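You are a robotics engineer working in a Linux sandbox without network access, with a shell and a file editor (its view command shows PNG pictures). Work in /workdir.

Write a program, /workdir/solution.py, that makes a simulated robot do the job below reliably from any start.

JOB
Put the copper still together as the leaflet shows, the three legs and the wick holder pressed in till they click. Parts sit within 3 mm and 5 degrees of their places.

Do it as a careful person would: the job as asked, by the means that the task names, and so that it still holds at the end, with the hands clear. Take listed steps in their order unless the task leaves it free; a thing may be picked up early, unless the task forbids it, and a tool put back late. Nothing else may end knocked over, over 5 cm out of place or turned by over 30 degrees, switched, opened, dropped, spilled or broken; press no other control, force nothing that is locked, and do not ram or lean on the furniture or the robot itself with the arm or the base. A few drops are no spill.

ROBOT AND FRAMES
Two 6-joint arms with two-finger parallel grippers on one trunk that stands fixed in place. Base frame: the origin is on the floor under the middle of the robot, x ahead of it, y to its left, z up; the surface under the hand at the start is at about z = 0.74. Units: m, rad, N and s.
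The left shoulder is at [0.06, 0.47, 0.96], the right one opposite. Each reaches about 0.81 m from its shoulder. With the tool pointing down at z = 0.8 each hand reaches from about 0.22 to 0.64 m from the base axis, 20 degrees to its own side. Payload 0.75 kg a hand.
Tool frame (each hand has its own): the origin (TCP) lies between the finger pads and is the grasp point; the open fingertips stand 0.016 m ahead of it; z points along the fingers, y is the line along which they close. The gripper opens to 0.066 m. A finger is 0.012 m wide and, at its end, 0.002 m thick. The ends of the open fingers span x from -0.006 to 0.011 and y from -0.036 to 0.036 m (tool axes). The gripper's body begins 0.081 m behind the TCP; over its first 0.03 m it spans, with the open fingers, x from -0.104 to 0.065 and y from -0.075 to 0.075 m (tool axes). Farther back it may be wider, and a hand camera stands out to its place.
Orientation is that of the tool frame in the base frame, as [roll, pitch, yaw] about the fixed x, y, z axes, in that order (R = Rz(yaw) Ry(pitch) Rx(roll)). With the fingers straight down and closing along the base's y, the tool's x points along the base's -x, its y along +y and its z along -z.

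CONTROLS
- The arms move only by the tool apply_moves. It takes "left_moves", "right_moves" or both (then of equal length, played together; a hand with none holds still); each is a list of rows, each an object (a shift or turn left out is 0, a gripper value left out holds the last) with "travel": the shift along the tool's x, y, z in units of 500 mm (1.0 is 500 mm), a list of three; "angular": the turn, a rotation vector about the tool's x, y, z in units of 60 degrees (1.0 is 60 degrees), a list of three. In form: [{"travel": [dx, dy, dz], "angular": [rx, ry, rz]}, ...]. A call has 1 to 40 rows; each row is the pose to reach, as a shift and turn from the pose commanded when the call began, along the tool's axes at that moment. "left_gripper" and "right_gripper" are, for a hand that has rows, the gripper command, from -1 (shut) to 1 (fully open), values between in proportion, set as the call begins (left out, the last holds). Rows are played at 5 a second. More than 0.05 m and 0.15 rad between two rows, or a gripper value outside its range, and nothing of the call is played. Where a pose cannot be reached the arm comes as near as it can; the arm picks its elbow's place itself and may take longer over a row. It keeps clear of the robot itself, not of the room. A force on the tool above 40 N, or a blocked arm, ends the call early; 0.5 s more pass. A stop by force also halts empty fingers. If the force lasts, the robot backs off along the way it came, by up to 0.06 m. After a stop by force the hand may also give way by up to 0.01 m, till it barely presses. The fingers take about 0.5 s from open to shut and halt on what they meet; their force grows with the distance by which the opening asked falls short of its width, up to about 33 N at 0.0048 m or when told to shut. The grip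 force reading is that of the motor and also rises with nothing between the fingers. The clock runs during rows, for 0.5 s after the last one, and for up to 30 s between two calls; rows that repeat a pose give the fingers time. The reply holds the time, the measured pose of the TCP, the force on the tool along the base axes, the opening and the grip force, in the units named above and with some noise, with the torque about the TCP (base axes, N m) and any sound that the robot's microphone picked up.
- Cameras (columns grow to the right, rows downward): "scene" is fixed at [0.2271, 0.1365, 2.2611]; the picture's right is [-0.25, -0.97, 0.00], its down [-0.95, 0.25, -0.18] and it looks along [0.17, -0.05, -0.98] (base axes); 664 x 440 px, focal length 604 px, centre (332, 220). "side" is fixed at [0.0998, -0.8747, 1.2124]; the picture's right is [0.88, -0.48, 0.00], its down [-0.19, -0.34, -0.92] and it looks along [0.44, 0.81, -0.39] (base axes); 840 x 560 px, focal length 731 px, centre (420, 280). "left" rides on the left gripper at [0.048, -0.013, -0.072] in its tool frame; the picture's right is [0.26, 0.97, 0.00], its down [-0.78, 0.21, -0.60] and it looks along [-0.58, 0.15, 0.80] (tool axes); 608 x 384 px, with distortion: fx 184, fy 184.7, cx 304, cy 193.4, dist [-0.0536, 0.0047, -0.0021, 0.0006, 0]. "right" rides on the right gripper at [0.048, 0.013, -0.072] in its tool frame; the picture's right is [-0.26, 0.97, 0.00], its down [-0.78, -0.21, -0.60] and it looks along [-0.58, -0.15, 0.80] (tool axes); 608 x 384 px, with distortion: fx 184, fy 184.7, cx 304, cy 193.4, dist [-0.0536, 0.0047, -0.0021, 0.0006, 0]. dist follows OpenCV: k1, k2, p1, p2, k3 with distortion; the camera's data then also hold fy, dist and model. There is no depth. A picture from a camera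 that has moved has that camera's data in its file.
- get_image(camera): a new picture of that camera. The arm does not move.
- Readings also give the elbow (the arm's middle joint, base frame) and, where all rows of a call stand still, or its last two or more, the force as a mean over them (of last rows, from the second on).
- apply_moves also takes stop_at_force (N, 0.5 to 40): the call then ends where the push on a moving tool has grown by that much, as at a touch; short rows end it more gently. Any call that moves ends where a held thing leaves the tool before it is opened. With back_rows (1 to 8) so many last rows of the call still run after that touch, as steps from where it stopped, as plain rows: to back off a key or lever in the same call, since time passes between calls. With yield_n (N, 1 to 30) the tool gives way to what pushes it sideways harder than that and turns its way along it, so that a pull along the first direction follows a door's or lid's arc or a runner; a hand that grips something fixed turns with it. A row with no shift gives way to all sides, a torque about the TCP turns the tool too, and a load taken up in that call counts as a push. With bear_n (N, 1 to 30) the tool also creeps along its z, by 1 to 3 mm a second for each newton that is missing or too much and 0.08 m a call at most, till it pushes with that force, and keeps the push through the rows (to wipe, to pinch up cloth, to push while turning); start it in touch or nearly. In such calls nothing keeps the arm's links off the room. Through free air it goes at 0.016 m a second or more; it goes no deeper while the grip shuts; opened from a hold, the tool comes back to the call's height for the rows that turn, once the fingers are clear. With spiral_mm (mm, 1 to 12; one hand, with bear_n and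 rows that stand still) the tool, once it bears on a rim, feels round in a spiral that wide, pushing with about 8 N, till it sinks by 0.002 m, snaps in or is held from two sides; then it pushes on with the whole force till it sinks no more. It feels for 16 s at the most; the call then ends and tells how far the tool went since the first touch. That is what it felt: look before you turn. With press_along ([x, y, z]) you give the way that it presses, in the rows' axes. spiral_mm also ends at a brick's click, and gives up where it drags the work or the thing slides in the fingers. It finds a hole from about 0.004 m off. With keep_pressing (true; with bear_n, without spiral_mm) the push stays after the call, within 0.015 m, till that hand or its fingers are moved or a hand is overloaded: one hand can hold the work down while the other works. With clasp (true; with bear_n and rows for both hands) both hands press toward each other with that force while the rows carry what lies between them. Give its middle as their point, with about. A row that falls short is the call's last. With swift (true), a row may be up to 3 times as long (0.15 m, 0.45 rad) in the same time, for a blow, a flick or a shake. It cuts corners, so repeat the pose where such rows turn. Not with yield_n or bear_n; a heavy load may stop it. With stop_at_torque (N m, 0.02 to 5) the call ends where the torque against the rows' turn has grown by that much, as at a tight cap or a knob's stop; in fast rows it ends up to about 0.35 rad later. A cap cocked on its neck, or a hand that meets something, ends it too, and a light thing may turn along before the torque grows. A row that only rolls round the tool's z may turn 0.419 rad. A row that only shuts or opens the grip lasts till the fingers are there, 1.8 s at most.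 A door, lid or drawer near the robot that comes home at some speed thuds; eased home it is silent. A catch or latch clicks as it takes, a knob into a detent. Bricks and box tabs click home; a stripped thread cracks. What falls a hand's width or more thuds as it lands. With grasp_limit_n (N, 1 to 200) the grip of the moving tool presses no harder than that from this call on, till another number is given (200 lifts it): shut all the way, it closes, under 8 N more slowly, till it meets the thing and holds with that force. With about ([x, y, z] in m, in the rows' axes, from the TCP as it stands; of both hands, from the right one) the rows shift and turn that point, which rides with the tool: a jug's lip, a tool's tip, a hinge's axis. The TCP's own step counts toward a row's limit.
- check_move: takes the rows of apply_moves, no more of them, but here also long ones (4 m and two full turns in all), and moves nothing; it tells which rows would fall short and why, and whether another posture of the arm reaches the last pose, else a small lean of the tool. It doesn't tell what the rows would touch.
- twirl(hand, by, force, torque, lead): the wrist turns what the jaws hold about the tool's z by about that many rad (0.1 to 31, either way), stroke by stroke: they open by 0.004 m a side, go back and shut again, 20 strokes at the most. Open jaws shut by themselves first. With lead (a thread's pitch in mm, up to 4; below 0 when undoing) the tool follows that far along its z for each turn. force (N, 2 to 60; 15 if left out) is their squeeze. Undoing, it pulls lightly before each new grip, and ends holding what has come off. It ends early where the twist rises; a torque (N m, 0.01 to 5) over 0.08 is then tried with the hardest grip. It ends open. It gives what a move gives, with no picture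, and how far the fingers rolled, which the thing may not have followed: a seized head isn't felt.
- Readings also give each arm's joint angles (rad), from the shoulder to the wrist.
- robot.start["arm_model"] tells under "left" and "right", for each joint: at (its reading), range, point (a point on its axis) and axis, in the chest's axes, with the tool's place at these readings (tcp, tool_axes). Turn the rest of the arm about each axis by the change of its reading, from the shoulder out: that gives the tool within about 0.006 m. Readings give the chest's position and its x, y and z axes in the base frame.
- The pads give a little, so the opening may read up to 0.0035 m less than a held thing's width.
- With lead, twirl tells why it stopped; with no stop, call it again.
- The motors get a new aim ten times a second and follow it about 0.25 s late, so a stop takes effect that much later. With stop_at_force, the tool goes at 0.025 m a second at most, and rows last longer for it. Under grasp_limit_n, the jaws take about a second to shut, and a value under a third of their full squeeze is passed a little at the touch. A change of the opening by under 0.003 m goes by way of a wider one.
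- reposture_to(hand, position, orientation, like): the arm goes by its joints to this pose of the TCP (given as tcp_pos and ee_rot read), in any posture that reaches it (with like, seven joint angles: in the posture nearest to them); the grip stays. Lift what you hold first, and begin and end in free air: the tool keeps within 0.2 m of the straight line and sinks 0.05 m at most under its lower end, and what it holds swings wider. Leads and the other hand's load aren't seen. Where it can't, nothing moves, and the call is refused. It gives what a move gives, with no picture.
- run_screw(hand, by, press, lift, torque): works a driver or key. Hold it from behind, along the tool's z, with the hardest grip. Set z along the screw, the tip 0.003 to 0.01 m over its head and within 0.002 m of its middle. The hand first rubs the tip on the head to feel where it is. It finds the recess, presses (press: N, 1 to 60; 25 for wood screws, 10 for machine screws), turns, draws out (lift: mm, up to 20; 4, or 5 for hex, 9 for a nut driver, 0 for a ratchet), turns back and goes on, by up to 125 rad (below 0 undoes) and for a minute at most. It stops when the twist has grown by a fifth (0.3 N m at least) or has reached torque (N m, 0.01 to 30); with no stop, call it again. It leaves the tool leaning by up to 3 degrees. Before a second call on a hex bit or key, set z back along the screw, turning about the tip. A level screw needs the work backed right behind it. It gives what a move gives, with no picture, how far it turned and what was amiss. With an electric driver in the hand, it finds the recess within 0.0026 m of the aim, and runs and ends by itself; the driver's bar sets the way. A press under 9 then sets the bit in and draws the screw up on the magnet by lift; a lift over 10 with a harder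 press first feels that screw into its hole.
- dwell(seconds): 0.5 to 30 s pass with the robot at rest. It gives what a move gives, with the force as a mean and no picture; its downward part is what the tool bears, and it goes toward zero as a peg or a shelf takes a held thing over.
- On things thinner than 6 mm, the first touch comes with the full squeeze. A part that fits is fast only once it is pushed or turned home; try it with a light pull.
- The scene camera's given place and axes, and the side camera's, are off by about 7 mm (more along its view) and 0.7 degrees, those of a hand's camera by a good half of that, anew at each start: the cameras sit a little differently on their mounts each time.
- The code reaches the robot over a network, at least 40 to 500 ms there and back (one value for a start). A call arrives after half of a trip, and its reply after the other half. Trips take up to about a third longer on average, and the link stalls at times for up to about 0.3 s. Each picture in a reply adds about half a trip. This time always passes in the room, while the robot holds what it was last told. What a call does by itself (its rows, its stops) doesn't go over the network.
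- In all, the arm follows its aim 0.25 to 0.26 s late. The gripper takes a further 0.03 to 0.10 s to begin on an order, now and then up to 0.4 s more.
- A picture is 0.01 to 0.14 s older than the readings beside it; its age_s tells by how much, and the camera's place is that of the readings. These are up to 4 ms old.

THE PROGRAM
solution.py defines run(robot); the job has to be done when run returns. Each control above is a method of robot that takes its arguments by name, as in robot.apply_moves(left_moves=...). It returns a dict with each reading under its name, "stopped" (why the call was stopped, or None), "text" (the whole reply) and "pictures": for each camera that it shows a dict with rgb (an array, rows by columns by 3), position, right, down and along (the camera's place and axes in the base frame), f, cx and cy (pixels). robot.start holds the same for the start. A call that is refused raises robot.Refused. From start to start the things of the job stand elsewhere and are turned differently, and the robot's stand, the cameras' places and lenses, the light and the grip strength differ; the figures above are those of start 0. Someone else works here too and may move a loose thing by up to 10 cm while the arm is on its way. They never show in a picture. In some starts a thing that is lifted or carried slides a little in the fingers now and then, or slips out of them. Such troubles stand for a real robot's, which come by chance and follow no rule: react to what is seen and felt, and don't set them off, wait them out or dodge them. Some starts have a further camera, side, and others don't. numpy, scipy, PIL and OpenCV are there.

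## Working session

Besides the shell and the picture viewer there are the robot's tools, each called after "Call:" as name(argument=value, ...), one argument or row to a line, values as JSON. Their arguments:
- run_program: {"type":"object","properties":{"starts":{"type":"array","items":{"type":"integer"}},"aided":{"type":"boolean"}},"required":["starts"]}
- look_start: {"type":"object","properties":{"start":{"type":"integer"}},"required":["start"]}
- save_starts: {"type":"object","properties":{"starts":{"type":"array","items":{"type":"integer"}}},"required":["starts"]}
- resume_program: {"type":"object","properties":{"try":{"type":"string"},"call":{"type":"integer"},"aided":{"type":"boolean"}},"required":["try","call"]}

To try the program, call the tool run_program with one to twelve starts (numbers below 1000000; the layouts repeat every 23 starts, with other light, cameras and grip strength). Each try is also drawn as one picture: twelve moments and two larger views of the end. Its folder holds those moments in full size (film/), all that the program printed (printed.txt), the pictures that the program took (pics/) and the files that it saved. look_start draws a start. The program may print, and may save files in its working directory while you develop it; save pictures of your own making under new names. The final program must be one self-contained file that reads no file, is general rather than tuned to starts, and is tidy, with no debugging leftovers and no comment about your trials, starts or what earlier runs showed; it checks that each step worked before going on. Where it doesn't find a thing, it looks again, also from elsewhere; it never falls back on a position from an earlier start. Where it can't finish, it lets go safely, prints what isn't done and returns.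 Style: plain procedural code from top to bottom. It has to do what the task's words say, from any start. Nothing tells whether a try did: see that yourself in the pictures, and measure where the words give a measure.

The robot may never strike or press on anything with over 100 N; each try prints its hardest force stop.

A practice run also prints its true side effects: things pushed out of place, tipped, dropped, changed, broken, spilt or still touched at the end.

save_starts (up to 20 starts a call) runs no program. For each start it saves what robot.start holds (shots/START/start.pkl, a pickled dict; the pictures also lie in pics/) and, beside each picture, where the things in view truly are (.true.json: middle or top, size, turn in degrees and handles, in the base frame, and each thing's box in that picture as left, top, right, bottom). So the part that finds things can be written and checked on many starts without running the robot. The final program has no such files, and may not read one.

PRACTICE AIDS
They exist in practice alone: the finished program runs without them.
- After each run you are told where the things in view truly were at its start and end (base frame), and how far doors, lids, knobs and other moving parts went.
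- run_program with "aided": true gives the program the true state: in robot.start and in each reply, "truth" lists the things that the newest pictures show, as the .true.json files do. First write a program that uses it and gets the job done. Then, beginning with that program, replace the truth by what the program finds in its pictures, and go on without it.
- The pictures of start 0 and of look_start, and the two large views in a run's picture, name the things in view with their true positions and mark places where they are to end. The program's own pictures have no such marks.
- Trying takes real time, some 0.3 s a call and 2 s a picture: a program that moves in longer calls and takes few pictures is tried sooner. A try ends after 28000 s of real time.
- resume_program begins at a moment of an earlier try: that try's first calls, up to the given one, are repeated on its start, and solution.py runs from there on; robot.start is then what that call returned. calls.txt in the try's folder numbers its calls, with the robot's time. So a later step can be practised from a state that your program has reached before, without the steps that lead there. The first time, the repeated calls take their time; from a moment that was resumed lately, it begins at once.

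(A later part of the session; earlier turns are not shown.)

View /workdir/v/a.png

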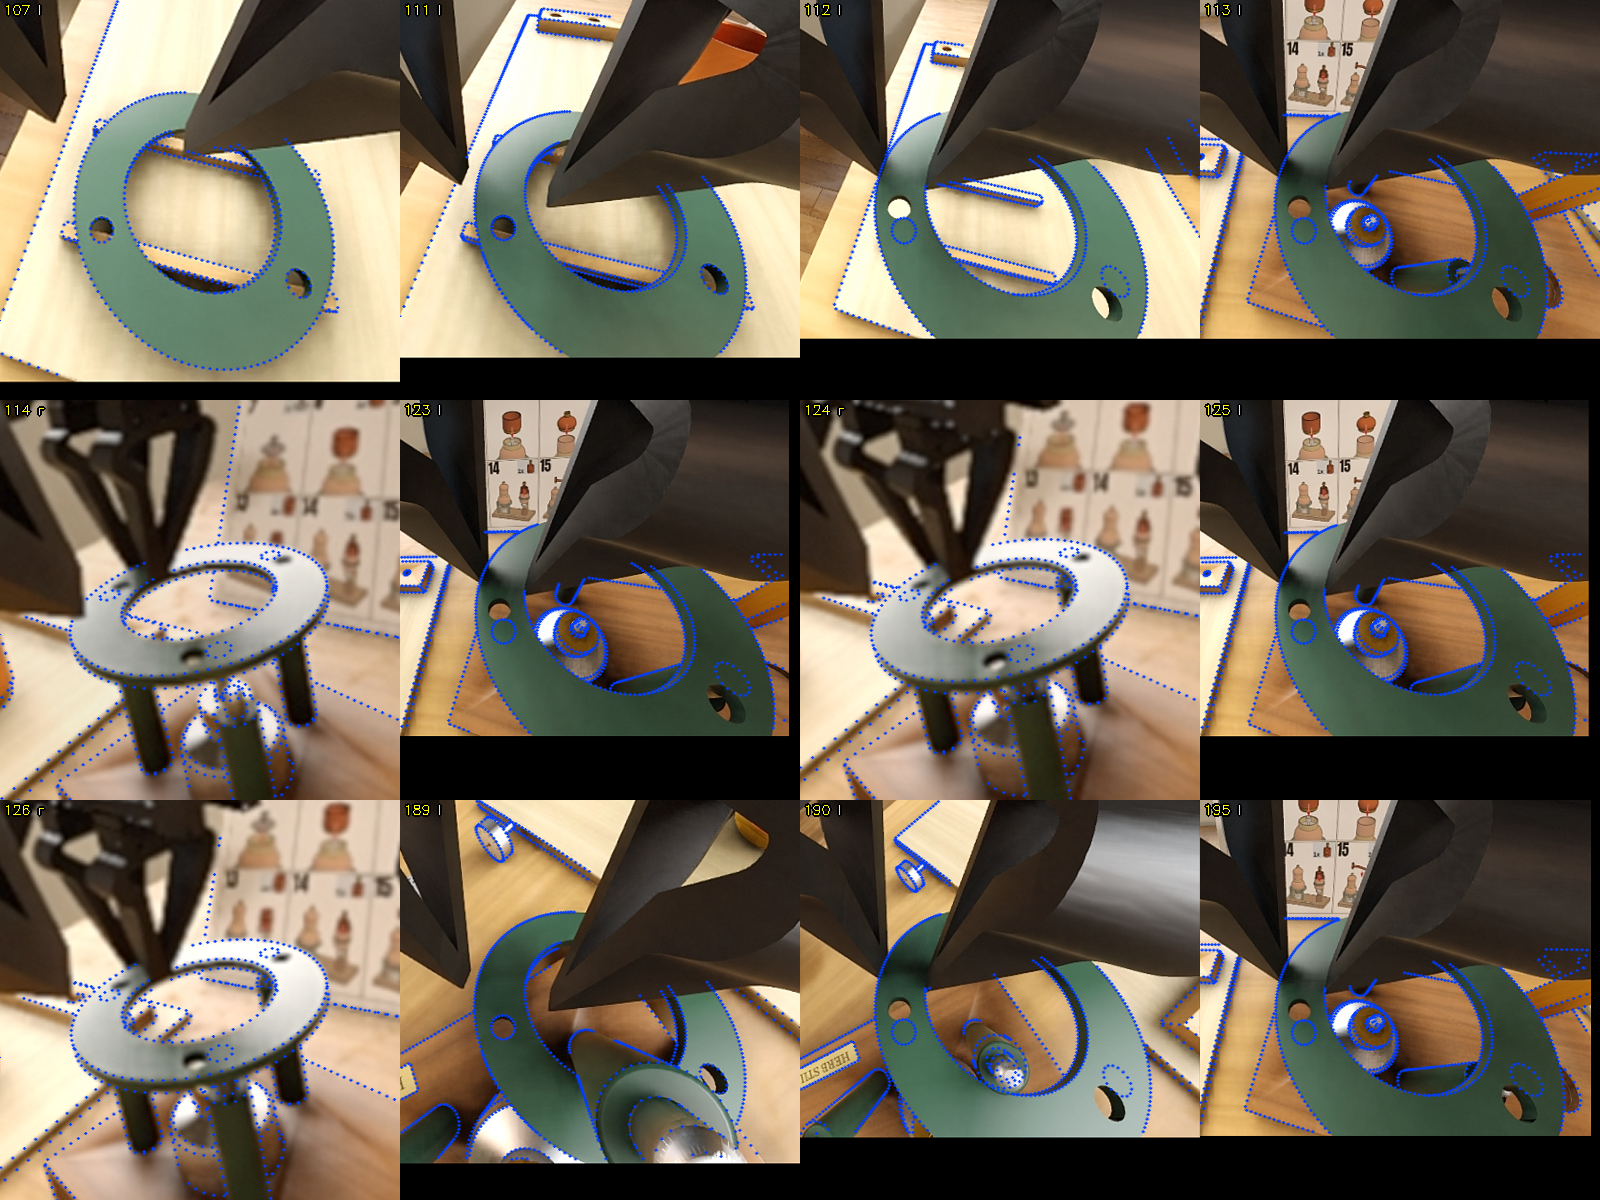

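```bash
cd /workdir; for f in runs/02[0-8]_*/trace.txt; do echo -n "$(basename $(dirname $f)) "; awk '/STEP/{r=($0 ~ /STEP ring/)} r&&/lifted/{sub(/^.*lifted/,"");printf "%s |",$0} r&&/ down /{n++} END{print " downs",n}' $f; done; cat src/c_model.py src/d_fit.py
```

```text
020_start56  20.4 0.81 [-0.3  0.   0.1  5.7 -4.5 -9. ] | downs 3
020_start69  20.6 0.83 [ 0.6  0.1  0.2  4.7 -1.  24.3] | downs 2
020_start70  20.7 0.77 [-0.1 -0.2  0.1 -9.1 -0.1 11. ] | downs 3
020_start72  20.8 0.85 [ 0.1  0.1  0.  -2.8 -0.4 14.9] | downs 2
020_start75  20.5 0.78 [ 0.4  0.1 -0.  -2.1 -6.2  2.5] | downs 3
020_start77  20.4 0.8 [ 0.   0.1 -0.2 -0.2  0.9 19.3] | downs 3
020_start80  20.9 0.84 [-0.   0.1 -0.1  2.5 -3.3 16.3] | downs 3
020_start84  20.6 0.83 [-0.   0.1 -0.2  7.  -0.5 12.5] | downs 2
021_start100  20.5 0.78 [  0.7  -0.2   0.   -3.9  -1.  -30.6] | downs 2
021_start85  21.0 0.79 [-0.2  0.1  0.2  0.2 -1.5 -4.7] | 20.5 0.73 [ 0.2  0.   0.1  1.3 -1.7  4.9] | downs 3
021_start86  20.9 0.82 [ 0.1  0.1 -0.1 -1.5 -4.9 -9.4] | downs 3
021_start87  20.7 0.69 [ 0.3  0.1 -0.3  2.  -6.7 35.1] | downs 5
021_start88  20.6 0.8 [ 0.5 -0.1 -0.1 -7.1  1.5 -7.9] | downs 5
021_start89  downs 
021_start90  20.3 0.8 [ 0.3  0.1  0.2  2.1 -1.1 26.9] | downs 3
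021_start91  20.6 0.82 [  0.4  -0.2  -0.   -5.6   0.3 -31.2] | downs 2
022_start92  20.6 0.8 [ 0.2  0.1 -0.1  1.5 -3.2  1.9] | downs 2
022_start93  20.4 0.77 [-0.2 -0.   0.1 -7.1 -0.1 -6.6] | downs 4
022_start94  19.9 0.74 [ 0.7 -0.1 -0.2  0.4 -1.6 83.5] | downs 2
022_start95  20.7 0.78 [ 0.2  0.  -0.1 -1.5 -7.1 -2.2] | downs 
022_start96  20.7 0.83 [ 0.1 -0.2  0.1 -7.1  1.8 -2.4] | downs 4
022_start97  20.9 0.82 [  0.1  -0.3   0.3  -7.8  -4.  -18. ] | downs 2
022_start98  20.2 0.84 [ 0.8 -0.  -0.  -3.  -9.2 -8.4] | downs 4
022_start99  21.3 0.8 [  0.5  -0.4   0.5   9.9   2.7 -24.8] | downs 3
023_start101  20.7 0.76 [  0.2  -0.2   0.1 -11.3  -7.  -15.3] | 20.4 0.77 [-0.1  0.  -0.   2.2  1.2  6. ] | downs 4
023_start102  20.3 0.74 [ 0.6  0.  -0.  -0.5 -7.2 20.9] | downs 5
023_start103  20.5 0.8 [-0.2  0.1 -0.5  4.3 -5.3  1.8] | downs 2
023_start104  downs 
023_start105  20.4 0.79 [ 0.2  0.2 -0.1  0.   2.1 -8.8] | downs 2
023_start106  20.4 0.82 [-0.3 -0.3  0.4 -6.7 -1.9 -2.9] | downs 2
023_start107  20.4 0.82 [-0.2 -0.2 -0.2 -7.5 -0.5 -5.4] | downs 2
023_start108  20.7 0.73 [-0.1  0.1 -0.5  6.6 -6.5 24.6] | downs 2
024_start109  20.5 0.75 [  0.1  -0.2   0.2  -8.9  -0.9 -15.1] | downs 3
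024_start110  downs 
024_start111  20.7 0.77 [  0.4   0.4   0.  -16.9   6.1  38.4] | downs 5
024_start112  20.7 0.82 [ 0.   0.1 -0.2 -0.1  2.   2.8] | downs 2
024_start113  20.7 0.81 [ 0.2  0.  -0.1  1.4 -6.1 23. ] | downs 3
024_start114  20.8 0.81 [ 0.2  0.1 -0.1  3.1 -0.9  8.1] | downs 3
024_start122  downs 
024_start127  20.9 0.77 [-0.3 -0.  -0.  -7.6 -2.6  6. ] | downs 3
025_start116  20.7 0.79 [  0.1  -0.2  -0.2  -6.2  -3.4 -30.1] | downs 10
025_start117  20.4 0.81 [ 0.5  0.  -0.1 -0.3 -1.1 49.9] | downs 3
025_start119  20.6 0.89 [  0.5  -0.4  -0.1   0.7   2.7 -56.3] | downs 3
025_start120  20.7 0.82 [ 0.3  0.1 -0.2 -3.2 -1.  15.7] | downs 4
025_start121  20.4 0.82 [ 0.3  0.1  0.  -0.5  1.4 11.5] | downs 3
025_start133  20.4 0.87 [-0.1  0.1 -0.7  0.3 -1.2  2.8] | downs 2
025_start145  20.6 0.84 [-0.1  0.2 -0.2 -1.5 -3.7  7.6] | downs 4
025_start150  20.6 0.82 [ 0.1  0.1 -0.2  3.1 -1.1 16.9] | downs 2
026_start116  downs 
027_start115  20.6 0.75 [-0.1  0.1 -0.5  7.6 -5.2  4.8] | downs 2
027_start118  20.4 0.83 [ 0.2  0.1 -0.1 -1.7 -3.  11.3] | downs 2
027_start123  20.3 0.83 [-0.  -0.1 -0.3 -7.1 -1.6  4.1] | downs 2
027_start124  20.4 0.81 [-0.2 -0.1  0.  -6.2 -0.9  6.2] | downs 2
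027_start125  20.6 0.81 [0.6 0.  0.2 1.2 1.3 7.2] | downs 6
027_start126  20.7 0.83 [-0.   0.1 -0.3 -1.2 -5.9 21.3] | downs 3
027_start128  20.4 0.8 [ 0.5  0.2 -0.5  7.6 -1.5 37.4] | downs 2
027_start129  21.2 0.76 [  0.4   0.5   0.2 -18.5   4.9  34.7] | downs 2
028_start130  20.6 0.83 [ 0.1  0.   0.1  2.3 -0.5  5.3] | downs 3
028_start131  20.8 0.75 [-0.2  0.2 -0.1  0.6  2.1 -0.1] | downs 3
028_start132  20.5 0.84 [ 0.1  0.  -0.2  4.2 -0.7 -5.8] | downs 4
028_start134  20.5 0.82 [-0.2  0.1 -0.4  0.3 -2.2  1.7] | downs 2
028_start135  19.2 0.73 [ 5.8 -2.2  0.  -0.4  3.9 -9.3] | 19.4 0.75 [  7.6  -2.2  -0.5  25.7 -16.7 -14.4] | downs 64
028_start136  20.6 0.84 [ 0.9  0.  -0.1  8.2  8.8 15.5] | downs 3
028_start137  20.2 0.66 [  2.1  -0.   -0.  -13.6 -33.4  -1.8] | downs 3
028_start138  20.6 0.79 [ 0.2  0.  -0.1  1.2 -0.3 -7.1] | downs 3


# ---------------------------------------------------------------- the arm's geometry

HANDS = ('left', 'right')
SHOULDER = {'left': frame((0.06, 0.47, 0.96)), 'right': frame((0.06, -0.47, 0.96))}
UPPER_ARM, FOREARM, WRIST_TO_TCP = np.array([0.0595, 0, 0.3]), 0.3, 0.1998
LOWEST, HIGHEST = np.array([-2.9, -1.6, 0.42, -2.9, 0.13, -2.9]), np.array([2.9, 1.205, 2.9, 2.9, 2.12, 2.9])


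def links(q):
    """Frames of the upper arm, forearm and tool, seen from the shoulder."""
    upper = about(2, q[..., 0]) @ about(1, q[..., 1])
    fore = upper @ frame(UPPER_ARM) @ about(1, q[..., 2])
    wrist = fore @ frame(Z * FOREARM) @ about(2, q[..., 3]) @ about(1, q[..., 4]) @ about(2, q[..., 5])
    return upper, fore, wrist @ frame(Z * WRIST_TO_TCP)


def joints_for(T):
    """Joint angles for tool poses seen from the shoulder, elbow up; not a number where out of reach."""
    wrist = T[..., :3, 3] - WRIST_TO_TCP * T[..., :3, 2]
    out, up, upper = np.hypot(wrist[..., 0], wrist[..., 1]), wrist[..., 2], np.linalg.norm(UPPER_ARM)
    crook = np.arctan2(UPPER_ARM[0], UPPER_ARM[2])
    cosine = (out ** 2 + up ** 2 - upper ** 2 - FOREARM ** 2) / (2 * upper * FOREARM)
    bend = np.arccos(np.where(np.abs(cosine) < 1, cosine, np.nan))
    lift = np.arctan2(out, up) - np.arctan2(FOREARM * np.sin(bend), upper + FOREARM * np.cos(bend))
    M = about(1, -lift - bend) @ about(2, -heading(wrist)) @ T
    return np.stack([heading(wrist), lift - crook, bend + crook, np.arctan2(M[..., 1, 2], M[..., 0, 2]),
                     np.arccos(np.clip(M[..., 2, 2], -1, 1)), np.arctan2(M[..., 2, 1], -M[..., 2, 0])], -1)


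def joint_twists(q):
    """The twist that each joint gives the tool, as columns, in the shoulder's frame."""
    upper, fore, tool = links(q)
    wrist = apply(fore, Z * FOREARM)
    axes = np.array([Z, upper[:3, 1], upper[:3, 1], fore[:3, 2], (fore @ about(2, q[3]))[:3, 1], tool[:3, 2]])
    return np.c_[cross(np.array([0 * Z, 0 * Z, fore[:3, 3], wrist, wrist, wrist]), axes), axes].T


# ---------------------------------------------------------------- what is believed
# Every thing, camera and arm has a pose in its parent's frame and six entries in one shared covariance.
# An arm is a chain: root, joints (with their offsets), flange, and the hand itself, whose pose is a passing error.

POSE, PARENT, SLOT = {}, {}, {}
COV = np.zeros((6 * 38, 6 * 38))
JOINTS, OPENING = {}, {}


def enter(name, T, shifts, turns, parent=None):
    """Takes a thing into the model afresh, this uncertain (mm, degrees) along and about its own axes."""
    k = SLOT.setdefault(name, slice(6 * len(SLOT), 6 * len(SLOT) + 6))
    POSE[name], PARENT[name] = T, parent
    COV[k, :] = COV[:, k] = 0
    doubt(name, shifts, turns)


def doubt(name, shifts, turns, pivot=None):
    """Makes a pose less certain, along and about the axes of some pivot in its frame or else of its middle."""
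    spreads = adjoint(frame(MIDDLE.get(name, 0)) if pivot is None else pivot) * np.r_[np.ones(3) * shifts * MM, np.ones(3) * turns * DEG]
    spreads[5] *= name not in ROUND
    COV[SLOT[name], SLOT[name]] += spreads @ spreads.T


def forget(name):
    POSE.pop(name, None)
    PARENT.pop(name, None)


def loosen(hand, way):
    """A hand's passing error fades, and a new one comes, as its joints go that far (rad)."""
    keep, k = np.exp(-way / 0.5), SLOT[hand]
    POSE[hand] = screw(keep * twist_of(POSE[hand]))
    COV[k, :] *= keep
    COV[:, k] *= keep
    doubt(hand, 0.4 * np.sqrt(1.02 - keep ** 2), 0.09 * np.sqrt(1.05 - keep ** 2))


def world(name, joints=None):
    if name is None:
        return EYE
    T = POSE[name]
    if T.ndim == 1:
        T = links((joints or JOINTS)[name.split()[0]] + T)[2]
    return world(PARENT[name], joints) @ T


def centre(name):
    return apply(world(name), MIDDLE[name])


def basis(name, joints=None):
    """How the errors of the model move a thing: a twist in the world for each of them."""
    if name is None:
        return np.zeros((6, len(COV)))
    B = basis(PARENT[name], joints)
    if POSE[name].ndim == 1:
        B[:, SLOT[name]] = adjoint(world(PARENT[name])) @ joint_twists((joints or JOINTS)[name.split()[0]] + POSE[name])
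    else:
        B[:, SLOT[name]] = adjoint(world(name, joints))
    return B


def correct(x):
    for name, T in POSE.items():
        POSE[name] = T + x[SLOT[name]] if T.ndim == 1 else T @ screw(x[SLOT[name]])


def hand_over(name, parent):
    """Lets a thing ride with another parent from now on."""
    T, F = world(name), np.eye(len(COV))
    F[SLOT[name]] = adjoint(inv(T)) @ (basis(name) - basis(parent))
    COV[:] = F @ COV @ F.T
    POSE[name], PARENT[name] = inv(world(parent)) @ T, parent


def rides_with(name, parent):
    return name is not None and (name == parent or rides_with(PARENT[name], parent))


def held(hand):
    return next((name for name in PARTS if PARENT.get(name) == hand), None)


def tool_at(hand, q):
    return POSE[hand + ' root'] @ links(q + POSE[hand + ' joints'])[2] @ POSE[hand + ' flange'] @ POSE[hand]


def reach(hand, T):
    """The joint readings that truly put the tool at these poses."""
    return joints_for(inv(POSE[hand + ' root']) @ T @ inv(POSE[hand + ' flange'] @ POSE[hand])) - POSE[hand + ' joints']


def allowed(q, beyond=0.0):
    """Whether postures keep within the joints' ranges, or that little beyond, with the wrist ahead of the shoulder."""
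    ahead = UPPER_ARM[0] * np.cos(q[..., 1]) + UPPER_ARM[2] * np.sin(q[..., 1]) + FOREARM * np.sin(q[..., 1] + q[..., 2])
    return np.all((q > LOWEST - beyond) & (q < HIGHEST + beyond), -1) & (ahead > 0.07)


def other(hand):
    return HANDS[hand == 'left']


def things():
    return [name for name in POSE if name in SOLIDS]


def arm_bodies(hand, joints, opening):
    tool, (upper, fore, _) = world(hand, joints), POSE[hand + ' root'] @ np.array(links(joints[hand]))
    return {hand + ' finger': (FINGERS[1], tool @ frame(Y * opening / 2)), hand + ' thumb': (FINGERS[-1], tool @ frame(-Y * opening / 2)),
            hand + ' gripper': (GRIPPER, tool), hand + ' forearm': (LIMB, fore),
            hand + ' upper arm': (LIMB, upper @ frame(R=swing(Z, unit(UPPER_ARM))))}


def scenery(view):
    """All known bodies as they stood when a picture was taken."""
    bodies = {name: (SOLIDS[name], world(name, view['joints'])) for name in things()}
    for hand in HANDS:
        bodies.update(arm_bodies(hand, view['joints'], view['opening'][hand]))
    return bodies


# ---------------------------------------------------------------- pictures

def camera_pose(picture):
    u, _, vt = np.linalg.svd(np.array([picture['right'], picture['down'], picture['along']], float).T)
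    return frame(picture['position'], u @ vt)


def colour_bins(rgb):
    """The cell of each colour in a grid of two hues and brightness."""
    r, g, b = np.moveaxis(np.log(np.float32(rgb) + 12), -1, 0)
    cells = np.arcsinh(2.4 * (r - g)) / 0.12 + 8.5, np.arcsinh(2.1 * (g - b)) / 0.15 + 5.5, g / 0.3 - 7.8
    return np.ravel_multi_index([c.astype(np.int16) for c in cells], COLOUR_GRID, mode='clip').astype(np.int16)


def colour_shares(bins, blur, weights=None):
    counts = np.bincount(bins.ravel(), weights, np.prod(COLOUR_GRID)).reshape(COLOUR_GRID)
    return gaussian_filter(counts / (counts.sum() + 1e-9), blur).ravel()


COLOUR_GRID, FAINT = (28, 22, 12), 20
SHADES = np.array([colour_shares(colour_bins([list(bytes.fromhex(c)) for c in SWATCHES[stuff].split()]), 1) for stuff in SWATCHES])


def make_view(camera, picture):
    return dict(eye=camera + ' eye', joints=dict(JOINTS), opening=dict(OPENING), rgb=np.asarray(picture['rgb'], np.uint8),
                f=np.array([picture['f'], picture.get('fy', picture['f'])]), c=np.array([picture['cx'], picture['cy']]) - 0.5,
                dist=np.array(picture.get('dist', np.zeros(5)), float), size=np.array(np.shape(picture['rgb'])[1::-1]))


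def posed(view):
    """The view with its tones, and its camera where the model now has it."""
    if 'tones' not in view:
        mix = np.array([[1 / 3, 1 / 3, 1 / 3], [1.3, -1.3, 0], [0, 0.8, -0.8]])
        view['tones'] = cv2.GaussianBlur(cv2.transform(view['rgb'].astype(np.float32), mix), (0, 0), 0.6)
    return dict(view, T=world(view['eye'], view['joints']))


def project(view, P):
    P = apply(inv(view['T']), P)
    depth = np.maximum(P[..., 2], 1e-3)
    x, y = P[..., 0] / depth, P[..., 1] / depth
    k1, k2, p1, p2, k3 = view['dist']
    r = np.minimum(x * x + y * y, 9)
    grow = 1 + r * (k1 + r * (k2 + r * k3))
    return np.stack([x * grow + 2 * p1 * x * y + p2 * (r + 2 * x * x),
                     y * grow + p1 * (r + 2 * y * y) + 2 * p2 * x * y], -1) * view['f'] + view['c']


def inside(view, uv, margin=3):
    return np.all((uv > margin) & (uv < view['size'] - 1 - margin), axis=-1)


def sample(image, uv):
    uv, how = uv.astype(np.float32), cv2.INTER_LINEAR if image.ndim == 3 else cv2.INTER_NEAREST
    return cv2.remap(image, uv[..., 0], uv[..., 1], how, borderMode=cv2.BORDER_REPLICATE)


def edges_of(body, eye, spacing):
    """A body's creases and outlines as seen from an eye: points, and the way across the edge at each."""
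    solids, T = body
    points, tangents = [np.zeros((0, 3))], [np.zeros((0, 3))]
    for solid in solids:
        if solid['drawn']:
            S = T @ solid['place']
            p, t = outline(solid, apply(inv(S), eye), spacing * max(np.linalg.norm(apply(T, solid['middle']) - eye), 0.06))
            points.append(apply(S, p))
            tangents.append(t @ S[:3, :3].T)
    P = np.vstack(points)
    side = cross(unit(P - eye), np.vstack(tangents))
    keep = np.linalg.norm(side, axis=1) > 0.25
    return P[keep], unit(side[keep])


def unhidden(bodies, eye, P, side, owner, pixel):
    """Which edge points an eye really sees, with pixels that wide (rad)."""
    ray, far = unit(P - eye), np.linalg.norm(P - eye, axis=1)
    rays = unit(np.vstack([ray - 0.8 * pixel * side, ray + 0.8 * pixel * side]))
    depth, _, which = (a.reshape(2, -1) for a in cast(bodies, eye, rays))
    slack = 0.3 * MM + far * pixel
    return (depth.max(0) > far - slack) & np.any(which == owner, 0) & ~np.any((which != owner) & (depth < far - 3 * slack), 0)


def edges_in(view, bodies, names, spacing):
    """The edges of the named bodies that a view should show: points, pixels, normals in the picture and owners."""
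    eye, pixel, order = view['T'][:3, 3], 1 / view['f'][0], list(bodies)
    found = [edges_of(bodies[name], eye, spacing * pixel) for name in names]
    owner = np.repeat([order.index(name) for name in names], [len(P) for P, _ in found])
    P, side = (np.vstack(a) for a in zip(*found))
    uv = project(view, P)
    keep = np.flatnonzero(inside(view, uv) & (unit(P - eye) @ view['T'][:3, 2] > 0.3))
    keep = keep[unhidden(bodies.values(), eye, P[keep], side[keep], owner[keep], pixel)]
    P, uv = P[keep], uv[keep]
    along = unit(project(view, P + 1e-4 * cross(side[keep], unit(P - eye))) - uv)
    return P, uv, along[:, ::-1] * [-1, 1], np.array(order)[owner[keep]]


def edge_peaks(view, uv, normal, width):
    """Across each edge sample, the places and strengths of the picture's edges."""
    step = 0.5 if width < 7 else 1.0
    offsets = np.arange(-width - 2 * step, width + 2.1 * step, step)
    normal = normal[:, None]
    line = uv[:, None] + offsets[:, None] * normal
    before, on, after = (sample(view['tones'], line + k * normal[..., ::-1] * [-1, 1]) for k in (-1.2, 0, 1.2))
    mean = (before + on + after) / 3
    across = np.sum((mean[:, 2:] - mean[:, :-2]) ** 2, -1) / (2 * step) ** 2
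    skew = np.sum((after - before)[:, 1:-1] ** 2, -1) / 2.4 ** 2
    g = np.sqrt(across)
    a, b, c = g[:, :-2], g[:, 1:-1], g[:, 2:]
    strength = np.where((b > a) & (b >= c), (across / (across + 6 * skew + FAINT))[:, 1:-1], 0)
    place = offsets[2:-2] + step * np.clip((c - a) / (2 * (2 * b - a - c) + 1e-6), -0.5, 0.5)
    best = np.argsort(-strength, 1)[:, :5]
    return np.take_along_axis(place, best, 1), np.take_along_axis(strength, best, 1)


def in_sight(view, bodies, name):
    """Whether a body may be in a view, and large enough there to be of use."""
    if name not in SOLIDS:
        return view['eye'].split()[0] == name.split()[0]
    to = apply(bodies[name][1], MIDDLE[name]) - view['T'][:3, 3]
    far = np.linalg.norm(to)
    half = np.arctan(np.linalg.norm(view['size'] / view['f']) / 2) + 0.1
    return SIZE[name] / far * view['f'][0] > 5 and angle(to, view['T'][:3, 2]) < half + np.arcsin(min(1, SIZE[name] / far))


def fit(views, names, widths=(6, 3), x=None):
    """Finds the errors of the model that lay the named bodies' edges on the edges in the pictures. Changes nothing."""
    x = np.zeros(len(COV)) if x is None else x
    kept, result = dict(POSE), dict(x=0 * x, score=-np.inf, count={}, match={}, pairs=[])
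    for width in widths:
        correct(x)
        pairs, rows, twists, peaks = [], [], [], []
        for view in map(posed, views):
            bodies = scenery(view)
            seen = [name for name in names if in_sight(view, bodies, name)]
            if not seen:
                continue
            P, uv, normal, owner = edges_in(view, bodies, seen, 2.5 if width < 7 else 4)
            if len(P) == 0:
                continue
            slope = np.stack([np.sum((project(view, P + 1e-5 * e) - uv) * normal, 1) for e in np.eye(3)], 1) * 1e5
            place, strength = edge_peaks(view, uv, normal, width)
            eye = basis(view['eye'], view['joints'])
            for name in np.unique(owner):
                k = owner == name
                pairs.append((str(name), view['eye'], int(k.sum())))
                rows.append(np.c_[slope[k], cross(P[k], slope[k])])
                twists.append(basis(name if name in SOLIDS else name.split()[0], view['joints']) - eye)
                peaks.append((place[k], strength[k]))
        POSE.update(kept)
        if not pairs:
            return result
        counts = np.array([count for _, _, count in pairs])
        first, pair = np.cumsum(counts) - counts, np.repeat(np.arange(len(pairs)), counts)
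        G, B = np.vstack(rows), np.vstack(twists)
        place, strength = (np.vstack(a) for a in zip(*peaks))
        S, before = B @ COV @ B.T, B @ x
        place = place + np.sum(G * before.reshape(-1, 6)[pair], 1)[:, None]
        # Neighbouring samples err together, so each body counts as only so many of them.
        worth = (1 / (4 + counts / 30))[pair]
        y = before
        for sigma in np.geomspace(width / 2.2, max(0.55, width / 6), 8):
            like = strength * np.exp(-0.5 * ((place - np.sum(G * y.reshape(-1, 6)[pair], 1)[:, None]) / sigma) ** 2)
            share = like / (like.sum(1, keepdims=True) + 0.15) * (worth / sigma ** 2)[:, None]
            H = block_diag(*np.add.reduceat(G[:, :, None] * (G * share.sum(1)[:, None])[:, None], first))
            g = np.add.reduceat(G * np.sum(share * place, 1)[:, None], first).ravel()
            pull = np.linalg.solve(np.eye(len(S)) + H @ S, g)
            y = y + 1.3 * (S @ pull - y)
        x = COV @ B.T @ pull
    hit = np.max(strength * np.exp(-0.5 * ((place - np.sum(G * (S @ pull).reshape(-1, 6)[pair], 1)[:, None]) / 0.8) ** 2), 1)
    owner = np.array([name for name, _, _ in pairs])[pair]
    return dict(x=x, B=B, S=S, H=H, g=g, pairs=pairs, hits=np.add.reduceat(hit, first) / counts,
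                count={str(name): int(np.sum(owner == name)) for name in np.unique(owner)},
                match={str(name): float(hit[owner == name].mean()) for name in np.unique(owner)},
                score=float(np.sum(worth * np.log((hit + 0.15) / 0.35)) - pull @ S @ pull / 2))


def best_fit(views, names, tries, widths):
    """The best of several fits, begun at errors drawn from the model's own uncertainty."""
    values, vectors = np.linalg.eigh(COV)
    draws = np.random.default_rng(0).normal(size=(tries, len(COV))) * np.sqrt(np.maximum(values, 0)) @ vectors.T
    draws[0] = 0
    return max((fit(views, names, widths, x) for x in draws), key=lambda result: result['score'])


def accept(result):
    """Takes a fit into the model, leaving out the bodies whose edges were not found."""
    if result['pairs']:
        use = np.repeat([hit > 0.25 and count > 7 for hit, (_, _, count) in zip(result['hits'], result['pairs'])], 6)
        H, gain = result['H'] * use, COV @ result['B'].T
        solve = np.linalg.inv(np.eye(len(H)) + H @ result['S'])
        correct(gain @ solve @ (result['g'] * use))
        COV[:] -= gain @ solve @ H @ gain.T
        COV[:] = (COV + COV.T) / 2
    return result
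```

```bash
cd /workdir; sed -n 266,360p src/f_plan.py; cat src/e_find.py
```

```text
        return min([distance(solid, apply(inv(world(part) @ solid['place']), P)).min()
                    for part in near for solid in SOLIDS[part] if solid['hides']], default=1)

    return Z if name in HOLDERS or room(Z) > 0 else max([Z, *unit(2 * Z + level(np.arange(8) * 45 * DEG))], key=room)


def openings(width):
    """How far to open the fingers about a part, with room to spare and without."""
    return np.minimum(0.066, width + np.array([0.016, 0.008]))


def opening_at(hand, q, name, width):
    """The wider of the two openings, if there is room for it in that posture."""
    wide, narrow = openings(width)
    return wide if clearance(heights([name]), hand, q[None], hand_skin(wide))[0] > 0.003 else narrow


def grip_merits(hand, T, width, maps, rise=0.05):
    """How good tool poses are for coming down to from that high; minus infinity where they won't do."""
    merit, above = np.full(len(T), -np.inf), T.copy()
    above[:, :3, 3] += rise * way_out(T)
    q, over = reach(hand, T), reach(hand, above)
    cost = np.maximum(strain(q), strain(over)) + 10 * (np.abs(q - over).max(1) > 0.8)
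    wide, narrow = (hand_skin(opening) for opening in openings(width))
    k = np.flatnonzero(cost < 6)
    k = k[clearance(maps, hand, q[k], narrow) > 0.0019]
    gap = clearance(maps, hand, (q + over)[k] / 2, narrow)
    merit[k] = np.where(gap > 0.0019, -cost[k] - 0.01 / np.maximum(np.minimum(gap, clearance(maps, hand, q[k], wide)), 0.002), -np.inf)
    return merit


def grip_table(hand, name, pose, maps, rise=0.05, wanted=True):
    """For each grip of a part at a pose: how good it is at best, and the tool's pose in the part's frame for that."""
    poses, widths, _ = GRIPS[name]
    G = likenesses(name) @ poses[:, None]
    T = pose @ G
    merit = np.full(G.shape[:2], -np.inf)
    for width in np.unique(widths):
        k = (T[..., 2, 2] < 0.1) & ((widths == width) & wanted)[:, None]
        if k.any():
            merit[k] = grip_merits(hand, T[k], width, maps, rise)
    return merit.max(1), G[np.arange(len(G)), merit.argmax(1)]


def resting_poses(name, maps, far_from=(), steady=True):
    """Poses in which a part could be put by for a moment, on flat spots with room round them, among the trays and the base."""
    table = np.uint8(within_bench() > -0.025)
    room = np.max([cv2.distanceTransform(table * (np.abs(maps[..., 0] - floor) < 0.003), cv2.DIST_L2, 5)
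                   for floor in (TABLE, TABLE + 0.008)], 0) * CELL
    spots = BENCH[room[cells(BENCH)] > 0.006]
    merit = np.minimum(room[cells(spots)] - SIZE[name], 0.03) - 0.07 * np.linalg.norm(spots - [0.36, 0], axis=1)
    for point in far_from:
        merit[np.linalg.norm(spots - point[:2], axis=1) < 0.19] = -np.inf
    for _ in range(12):
        spot = spots[merit.argmax()]
        merit[np.linalg.norm(spots - spot, axis=1) < 0.06] = -np.inf
        for tilt in [tilt for tilt in [0] * (name != 'pipe' or not steady) + other_rests(name) if tilt < 2.5]:
            for yaw in np.arange(1 if name in ROUND and tilt == 0 else 12) * 30 * DEG:
                pose = frame([*spot, ground(spot) + rest_height(name, tilt)]) @ lying(name, yaw, tilt)
                P = apply(pose, SKIN[name])
                low = P[:, 2] < P[:, 2].min() + 0.011
                if room[cells(P[low])].min() > 0.006 and np.all(P[~low, 2] > maps[cells(P[~low])][:, 2]):
                    yield pose


def grip_tables(name, maps):
    """For each hand, the tables for taking a part from where it is and for putting it on its seat."""
    holder = PARENT[name]
    about_it = heights([name], holder, [JOINTS[holder]], OPENING[holder]) if holder in HANDS else maps
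    return ({hand: grip_table(hand, name, squared(world(name)), about_it, wanted=hand != holder) for hand in HANDS},
            {hand: grip_table(hand, name, seat(name), maps, STEPS[name][2] * MM + 0.022)[0] - GRIPS[name][2] for hand in HANDS})


def detours(name, last, maps):
    """For each hand, how good each grip is for putting a part by where a new one takes it to its seat."""
    merits = {hand: -np.inf for hand in HANDS}
    for pose in list(resting_poses(name, maps))[:60]:
        here = {hand: grip_table(hand, name, pose, maps)[0] for hand in HANDS}
        onward = max((here[hand] + last[hand]).max() for hand in HANDS)
        merits = {hand: np.maximum(merits[hand], here[hand] + onward - 3) for hand in HANDS}
    return merits


def best_of(*choices):
    return max(choices, key=lambda choice: choice[0])


def best_plan(name, first, merits, pose):
    total, hand = max([(first[hand][0] + merits[hand], hand) for hand in HANDS], key=lambda pair: pair[0].max())
    return total.max(), dict(hand=hand, grip=first[hand][1][total.argmax()], width=GRIPS[name][1][total.argmax()], halfway=pose)


def plans_by_table(name, first, last, maps, far_from):
    """Plans to put a part by where a new grip takes it to its seat, or at least does better."""
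    for pose in resting_poses(name, maps, far_from):


# ---------------------------------------------------------------- searching pictures for a thing
# A picture is unrolled round the plumb line through its camera. A thing then looks the same all along a row,
# so one template for each row and attitude scores every place on the table.

BENCH = np.stack(np.meshgrid(np.arange(0.22, 0.86, 0.0035), np.arange(-0.68, 0.68, 0.0035)), -1).reshape(-1, 2)
DIRECTIONS, EDGE_POINTS, COLOUR_POINTS = 8, 48, 16
TEMPLATES = {}


def tinted(view):
    """Like posed, and with how each colour speaks for each material rather than for the bench."""
    shown = posed(view)
    if 'bins' not in view:
        bins, eye = colour_bins(cv2.GaussianBlur(view['rgb'], (0, 0), 0.6)), shown['T'][:3, 3]
        P = np.insert(BENCH[::13], 2, TABLE, 1)
        uv, rays = project(shown, P), unit(P - eye)
        ahead = rays @ shown['T'][:3, 2]
        free = np.isinf(cast([body for name, body in scenery(view).items() if name not in SOLIDS or name == 'leaflet'], eye, rays)[0])
        area = (free & inside(shown, uv) & (ahead > 0.35)) * np.abs(rays[:, 2] / np.maximum(ahead, 0.35)) ** 3
        odds = np.zeros((NOTHING + 1, SHADES.shape[1]), np.float32)
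        odds[:len(SHADES)] = np.clip(np.log((SHADES + 3e-5) / (colour_shares(sample(bins, uv[None]), 0.8, area) + 1e-4)) / 3, -0.7, 1)
        # Print is told by its many dark marks, so each colour has a second cell for where the picture is that busy.
        light = np.log(view['tones'][..., 0] + 12)
        busy = cv2.blur(np.float32(cv2.morphologyEx(light, cv2.MORPH_BLACKHAT, np.ones((7, 7))) > 0.15), (17, 17)) > 0.12
        view['bins'], view['odds'] = bins + np.int16(busy * odds.shape[1]), np.tile(odds, 2)
        view['odds'][PAPER] = np.r_[odds[PAPER] / 2 - 0.7, odds[PAPER] / 2 + 0.7]
    return posed(view)


def unroll(view):
    """A view's evidence for edges of each direction and for each material, by angle from the plumb line and bearing.
    Arms, leaflet and known parts are left out."""
    view = tinted(view)
    eye, step = view['T'][:3, 3], 1 / view['f'][0]
    widest = min(1.2, np.arctan((np.linalg.norm(BENCH - eye[:2], axis=1).max() + 0.1) / (eye[2] - TABLE)))
    rows, columns = 4 * int(widest / step / 4), 4 * int(np.pi / 2 * 0.75 * np.sin(widest) / step)
    down, bearing = np.arange(-2, rows + 4, 4)[:, None, None] * step, np.arange(-2.5, columns + 4, 4) * 2 * np.pi / columns
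    rays = np.sin(down) * level(bearing) - np.cos(down) * Z
    bodies = [body for name, body in scenery(view).items() if name not in FLOORS]
    hidden = np.isfinite(cast(bodies, eye, rays.reshape(-1, 3))[0]).reshape(rays.shape[:2]) | (rays @ view['T'][:3, 2] < 0.35)
    grid = cv2.resize(np.dstack([project(view, eye + rays), hidden]).astype(np.float32), None, fx=4, fy=4)[4:-4, 4:-4]
    shown = inside(view, grid[..., :2]) & (grid[..., 2] == 0)
    tones = sample(view['tones'], grid)
    a = cv2.Sobel(tones, -1, 0, 1, scale=1 / 8)
    b = cv2.Sobel(tones, -1, 1, 0) * np.float32(step * columns / 16 / np.pi / np.sin((np.arange(rows) + 0.5) * step))[:, None, None]
    aa, ab, bb = (np.einsum('ijk,ijk->ij', u, v) for u, v in ((a, a), (a, b), (b, b)))
    edges = []
    for turn in np.arange(DIRECTIONS) * np.pi / DIRECTIONS:
        c, s = np.float32([np.cos(turn), np.sin(turn)])
        across = c * c * aa + 2 * c * s * ab + s * s * bb
        edges.append(cv2.dilate(across / (across + 6 * (aa + bb - across) + 25), np.ones((3, 3))))
    clutter = 0.3 + 0.6 * cv2.blur(sum(edges) / DIRECTIONS, (15, 15))
    bins, maps = sample(view['bins'], grid), np.zeros((2, DIRECTIONS + NOTHING + 1, rows + 1, columns), np.int8)
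    for k in range(DIRECTIONS + len(SHADES)):
        layer = 60 * (np.log((edges[k] + 0.12) / clutter) if k < DIRECTIONS else view['odds'][k - DIRECTIONS][bins]) * shown
        maps[0, k, :-1], maps[1, k, :-1] = np.tile(layer[:, ::2], 2), np.tile(layer[:, 1::2], 2)
    return dict(eye=eye, step=step, columns=columns, shown=shown, maps=np.lib.stride_tricks.sliding_window_view(maps, columns // 2, 3))


def lying(name, yaw, tilt, spin=0.0):
    """A thing's pose with its middle at the origin: spun about its own axis, tilted, and turned about the upright."""
    return about(2, yaw) @ about(0, tilt) @ about(2, spin) @ frame(-MIDDLE[name])


def template(name, yaw, tilt, spin, down, far):
    """Edge points and coloured points about a thing's middle, as seen from that angle off the plumb line along +x."""
    key = (name, *np.round([yaw, tilt, spin, down, far], 2))
    if key not in TEMPLATES:
        body = SOLIDS[name], lying(name, yaw, tilt, spin)
        eye = far * (np.cos(down) * Z - np.sin(down) * X)
        P, side = edges_of(body, eye, SIZE[name] / 14 / far)
        keep = np.flatnonzero(unhidden([body], eye, P, side, 0, 1.2 * MM / far))
        length = len(keep) * SIZE[name] / 14
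        keep = keep[np.linspace(0, len(keep) - 1, EDGE_POINTS).astype(int)]
        k = np.arange(120) + 0.5
        spots = SIZE[name] * np.sqrt(k / 120)[:, None] * level(k * 2.4) @ swing(Z, unit(eye)).T
        depth, stuff, _ = cast([body], eye, unit(spots - eye))
        hit = np.flatnonzero(np.isfinite(depth))
        hit = hit[np.linspace(0, 0.9 * (len(hit) - 1), COLOUR_POINTS).astype(int)]
        TEMPLATES[key] = np.vstack([P[keep], eye + unit(spots - eye)[hit] * depth[hit, None]]), side[keep], stuff[hit], length
    return TEMPLATES[key]


def add_scores(scores, name, sheet, tilt, spin, places):
    """Adds one view's evidence for a thing with its middle at each place, for each of its turns about the upright."""
    step, columns, turns, to = sheet['step'], sheet['columns'], len(scores), places - sheet['eye']
    row = np.round(np.arctan2(np.hypot(to[:, 0], to[:, 1]), -to[:, 2]) / (2 * step)).astype(int)
    column = np.round(heading(to) / (4 * np.pi) * columns).astype(int) % (columns // 2)
    last = len(sheet['shown'])
    seen = np.flatnonzero((2 * row < last) & sheet['shown'][np.minimum(2 * row, last - 1), 2 * column])
    if len(seen) == 0:
        return
    rows, index = np.unique(row[seen], return_inverse=True)
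    down = rows * 2 * step
    far = -np.mean(to[seen, 2]) / np.cos(down)
    sights, sight = np.unique(np.c_[np.round(down / 0.17) * 0.17, 2 ** np.round(np.log2(far))], axis=0, return_inverse=True)
    middles = (far[:, None] * (np.sin(down)[:, None] * X - np.cos(down)[:, None] * Z))[:, None]
    ahead = np.round(heading(to[seen]) / (2 * np.pi) * turns).astype(int)
    for turn in range(turns):
        yaw = 2 * np.pi * turn / turns
        near = round(yaw / np.pi * 6) * np.pi / 6
        P, side, stuff, length = (np.array(a)[sight] for a in zip(*[template(name, near, tilt, spin, *s) for s in sights]))
        R = rot(Z * (yaw - near))
        P, side = unit(P @ R.T + middles), side @ R.T
        round_way = level(heading(P[:, :EDGE_POINTS]) + np.pi / 2)
        across = np.arctan2(np.sum(side * round_way, 2), np.sum(side * cross(P[:, :EDGE_POINTS], round_way), 2))
        layer = np.c_[np.round(across / np.pi * DIRECTIONS).astype(int) % DIRECTIONS, DIRECTIONS + stuff]
        shift = np.round(heading(P) / (2 * np.pi) * columns).astype(int) % columns
        found = sheet['maps'][shift % 2, layer, np.minimum(np.arccos(-P[..., 2]) / step, last).astype(int), shift // 2]
        total = found[:, :EDGE_POINTS].sum(1, np.int16) + found[:, EDGE_POINTS:].sum(1, np.int16) * (EDGE_POINTS // COLOUR_POINTS)
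        count = length / far / step / 2.5
        scores[(turn + ahead) % turns, seen] += total[index, column[seen]] * (count / (4 + count / 30) / 60 / EDGE_POINTS)[index]


def ground(xy):
    """The height of the table, or of the tray or base that lies there."""
    height = np.full(np.shape(xy)[:-1], TABLE)
    for name in FLOORS:
        if name in POSE:
            corner, T = SOLIDS[name][0]['P'].max(0), world(name)
            height[np.all(np.abs((xy - T[:2, 3]) @ T[:2, :2]) < corner[:2], -1)] = TABLE + corner[2]
    return height


def rest_height(name, tilt, spin=0.0):
    """How high a thing's middle is when it rests on a flat face with that tilt."""
    return -apply(lying(name, 0, tilt, spin), SKIN[name])[:, 2].min()


def other_rests(name):
    """The tilts at which a part can lie: on those sides of its section's hull that are under its centre."""
    if name not in ROUND:
        return {'bracket': [np.pi - 0.28], 'pipe': [np.pi / 2, -np.pi / 2]}.get(name, [])
    section = np.vstack([solid['P'] for solid in SOLIDS[name]])
    section = np.vstack([section, section * [-1, 1]])
    section = section[ConvexHull(section).vertices]
    sides = np.roll(section, -1, 0) - section
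    along = np.sum(([0, SKIN[name][:, 2].mean()] - section) * unit(sides), 1)
    under = (along > 0) & (along < np.linalg.norm(sides, axis=1)) & (np.linalg.norm(sides, axis=1) > 6 * MM)
    return [tilt for tilt in heading(sides[under]) % (2 * np.pi) if 0.5 < tilt < 3.2]


def proposals(name, sheets, tilt, spots, count, spin=0.0, lift=0.0):
    """The likeliest poses of a thing with that tilt, among some spots on the bench or that high above them."""
    floor = np.full(len(spots), TABLE) if name not in PARTS else ground(spots) + lift
    places = np.c_[spots, floor + (rest_height(name, tilt, spin) if name in PARTS else MIDDLE[name][2])]
    swept = SIZE[name] * (np.sin(tilt) if name in ROUND else 1)
    turns = max(1, int(2 * np.pi * swept / (0.008 if name in PARTS else 0.011)))
    scores = np.zeros((turns, len(places)), np.float32)
    for sheet in sheets:
        add_scores(scores, name, sheet, tilt, spin, places)
    if name == 'leaflet':
        scores[:turns // 2] = -np.inf  # it faces the robot
    best, found = scores.max(0), []
    for _ in range(count):
        k = best.argmax()
        yaw = 2 * np.pi * scores[:, k].argmax() / turns
        found.append((float(best[k]), frame(places[k]) @ lying(name, yaw, tilt, spin)))
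        best[np.linalg.norm(spots - spots[k], axis=1) < 0.02] = -np.inf
    return found


def colour_evidence(views, name):
    """How far the colours in the views speak for a thing at its pose in the model."""
    total = 0.0
    for view in map(tinted, views):
        bodies, eye = scenery(view), view['T'][:3, 3]
        if in_sight(view, bodies, name):
            P = apply(bodies[name][1], SKIN[name][::max(1, len(SKIN[name]) // 80)] * 0.9 + MIDDLE[name] * 0.1)
            uv, rays = project(view, P), unit(P - eye)
            depth, stuff, _ = cast([bodies.pop(name)], eye, rays)
            beyond, behind, _ = cast(bodies.values(), eye, rays)
            seen = (depth < beyond) & inside(view, uv) & (rays @ view['T'][:3, 2] > 0.3)
            odds = view['odds'][:, sample(view['bins'], uv[None])[0]]
            gain = np.choose(stuff, odds) - np.maximum(np.choose(behind, odds), 0)
            count = 3 * seen.mean() * SIZE[name] / np.linalg.norm(P[0] - eye) * view['f'][0]
            total += gain[seen].sum() / max(1, seen.sum()) * count / (4 + count / 30)
    return total


def try_pose(name, T, views):
    """Fits a thing to the views from a guess. Gives the evidence for it, the share of its edges found and its pose."""
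    enter(name, T, *((4, 8) if name in PARTS else ((5, 5, 0.2), (0.05, 0.05, 2))))
    result = fit(views, [name], (7, 4, 3))
    POSE[name] = T = T @ screw(result['x'][SLOT[name]])
    evidence = result['score'] + colour_evidence(views, name)
    taken = any(np.linalg.norm(centre(part) - centre(name)) < 0.012 for part in things() if part in ROUND and part != name)
    forget(name)
    return evidence - 1000 * (taken and name in ROUND), result['match'].get(name, 0), T


def vacant(name, spots):
    """The spots where a thing could be without cutting into a known one."""
    if name.endswith('tray'):
        spots = spots[spots[:, 1] * (1 if name.startswith('left') else -1) > 0]
    for known in things() if name != 'leaflet' else ():
        P = apply(inv(world(known)), np.c_[spots, ground(spots) + 0.012])
        if name not in PARTS:
            if known not in PARTS:
                low, high = SKIN[known].min(0), SKIN[known].max(0)
                spots = spots[np.maximum(low - P, P - high)[:, :2].max(1) > (0.04 if name == 'base' else 0.09)]
        elif known in ROUND:
            girth = 0.02 if known in LEGS else 0.6 * (SIZE[known] + min(SIZE[name], 0.03))
            spots = spots[np.linalg.norm(P - MIDDLE[known], axis=1) > girth]
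        elif known == 'leaflet':
            spots = spots[(np.abs(P[:, 0]) > 0.22) | (P[:, 1] < 0)]
        elif known == 'base':
            spots = spots[distance(square(80, 48, 7.9, (0, 174), BRASS), P) > 0.012]
    return spots


def search(name, views, sheets, spots, thorough=False):
    """Looks for a thing among some spots, upright and in every way it can lean or lie. Gives trials of try_pose."""
    forget(name)
    spots, guesses = vacant(name, spots), []
    if len(spots):
        found = proposals(name, sheets, 0, spots, 4 if name in PARTS else 7)
        near = np.any([np.linalg.norm(spots - apply(T, MIDDLE[name])[:2], axis=1) < 0.02 for _, T in found], 0)
        tilts = [0.28] * (name in ROUND) + other_rests(name)
        for tilt in tilts:
            found += proposals(name, sheets, tilt, spots if thorough else spots[near], 3)
        found.sort(key=lambda proposal: -proposal[0])
        if thorough and name in ROUND:
            near = np.linalg.norm(spots - apply(found[0][1], MIDDLE[name])[:2], axis=1) < 0.02
            for tilt in np.arange(0.6, np.pi, 0.3):
                if np.abs(tilt - np.array(tilts)).min() > 0.15:
                    found += proposals(name, sheets, tilt, spots[near], 1)
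            found.sort(key=lambda proposal: -proposal[0])
        for score, T in found:
            rivals = sum(np.linalg.norm(apply(T, MIDDLE[name]) - apply(G, MIDDLE[name])) < 0.025 for G in guesses)
            likely = score > (0.3 if thorough else 0.55) * found[0][0] or len(guesses) < 2
            if likely and len(guesses) < (14 if thorough else 7) and (rivals < (5 if thorough else 2) or T[2, 2] > 0.999):
                guesses.append(T)
    return [try_pose(name, T, views) for T in guesses]


def search_askew(name, views, sheets):
    """Like search, for a part that may have fallen anyhow and be propped up on others."""
    tilts, spins = np.arange(0, 1.6 if name == 'ring' else 3.2, 0.26), np.arange(8 if name in ('bracket', 'pipe') else 1) * 45 * DEG
    found = [(*proposals(name, sheets, tilt, BENCH, 1, spin, lift)[0], tilt, spin) for tilt in tilts for spin in spins for lift in (0.005, 0.035)]
    finer = []
    for _, T, tilt, spin in sorted(found, key=lambda proposal: -proposal[0])[:10]:
        near = BENCH[np.linalg.norm(BENCH - apply(T, MIDDLE[name])[:2], axis=1) < 0.035]
        finer += [proposals(name, sheets, tilt, near, 1, spin, lift)[0] for lift in np.arange(0, 0.075, 0.008)]
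    return [try_pose(name, T, views) for _, T in sorted(finer, key=lambda proposal: -proposal[0])[:12]]


def ranked(trials):
    return sorted([*trials, (-np.inf, 0, None)], key=lambda trial: -trial[0])


def recognise(name, views, sheets, spots, guesses=(), thorough=False, enough=20):
    """Takes a thing into the model if the views show it, trying some guesses first. Gives the trials, best first."""
    trials = ranked(try_pose(name, T, views) for T in guesses)
    if trials[0][0] < 25 or trials[0][1] < 0.45:
        trials = ranked(trials + search(name, views, sheets, spots, thorough))
    if thorough:
        turns = [EYE] + [turn_about(Z * SKIN[name][:, 2].mean(), np.pi * Y)] * (name in ROUND)
        turns += [at(yaw=yaw) for yaw in range(15, 120, 15) if name == 'ring']
        trials = ranked(try_pose(name, T @ turn, views) for _, match, T in trials[:3] if match for turn in turns)
    evidence, match, T = trials[0]
    trace('recognise', name, round(max(evidence, -99)), round(match, 2))
    if evidence > enough and match > 0.33:
        enter(name, T, *((2, 3) if name in PARTS else ((3, 3, 0.2), (0.05, 0.05, 1))))
        accept(fit(views, [name], (3,)))
    return trials
```

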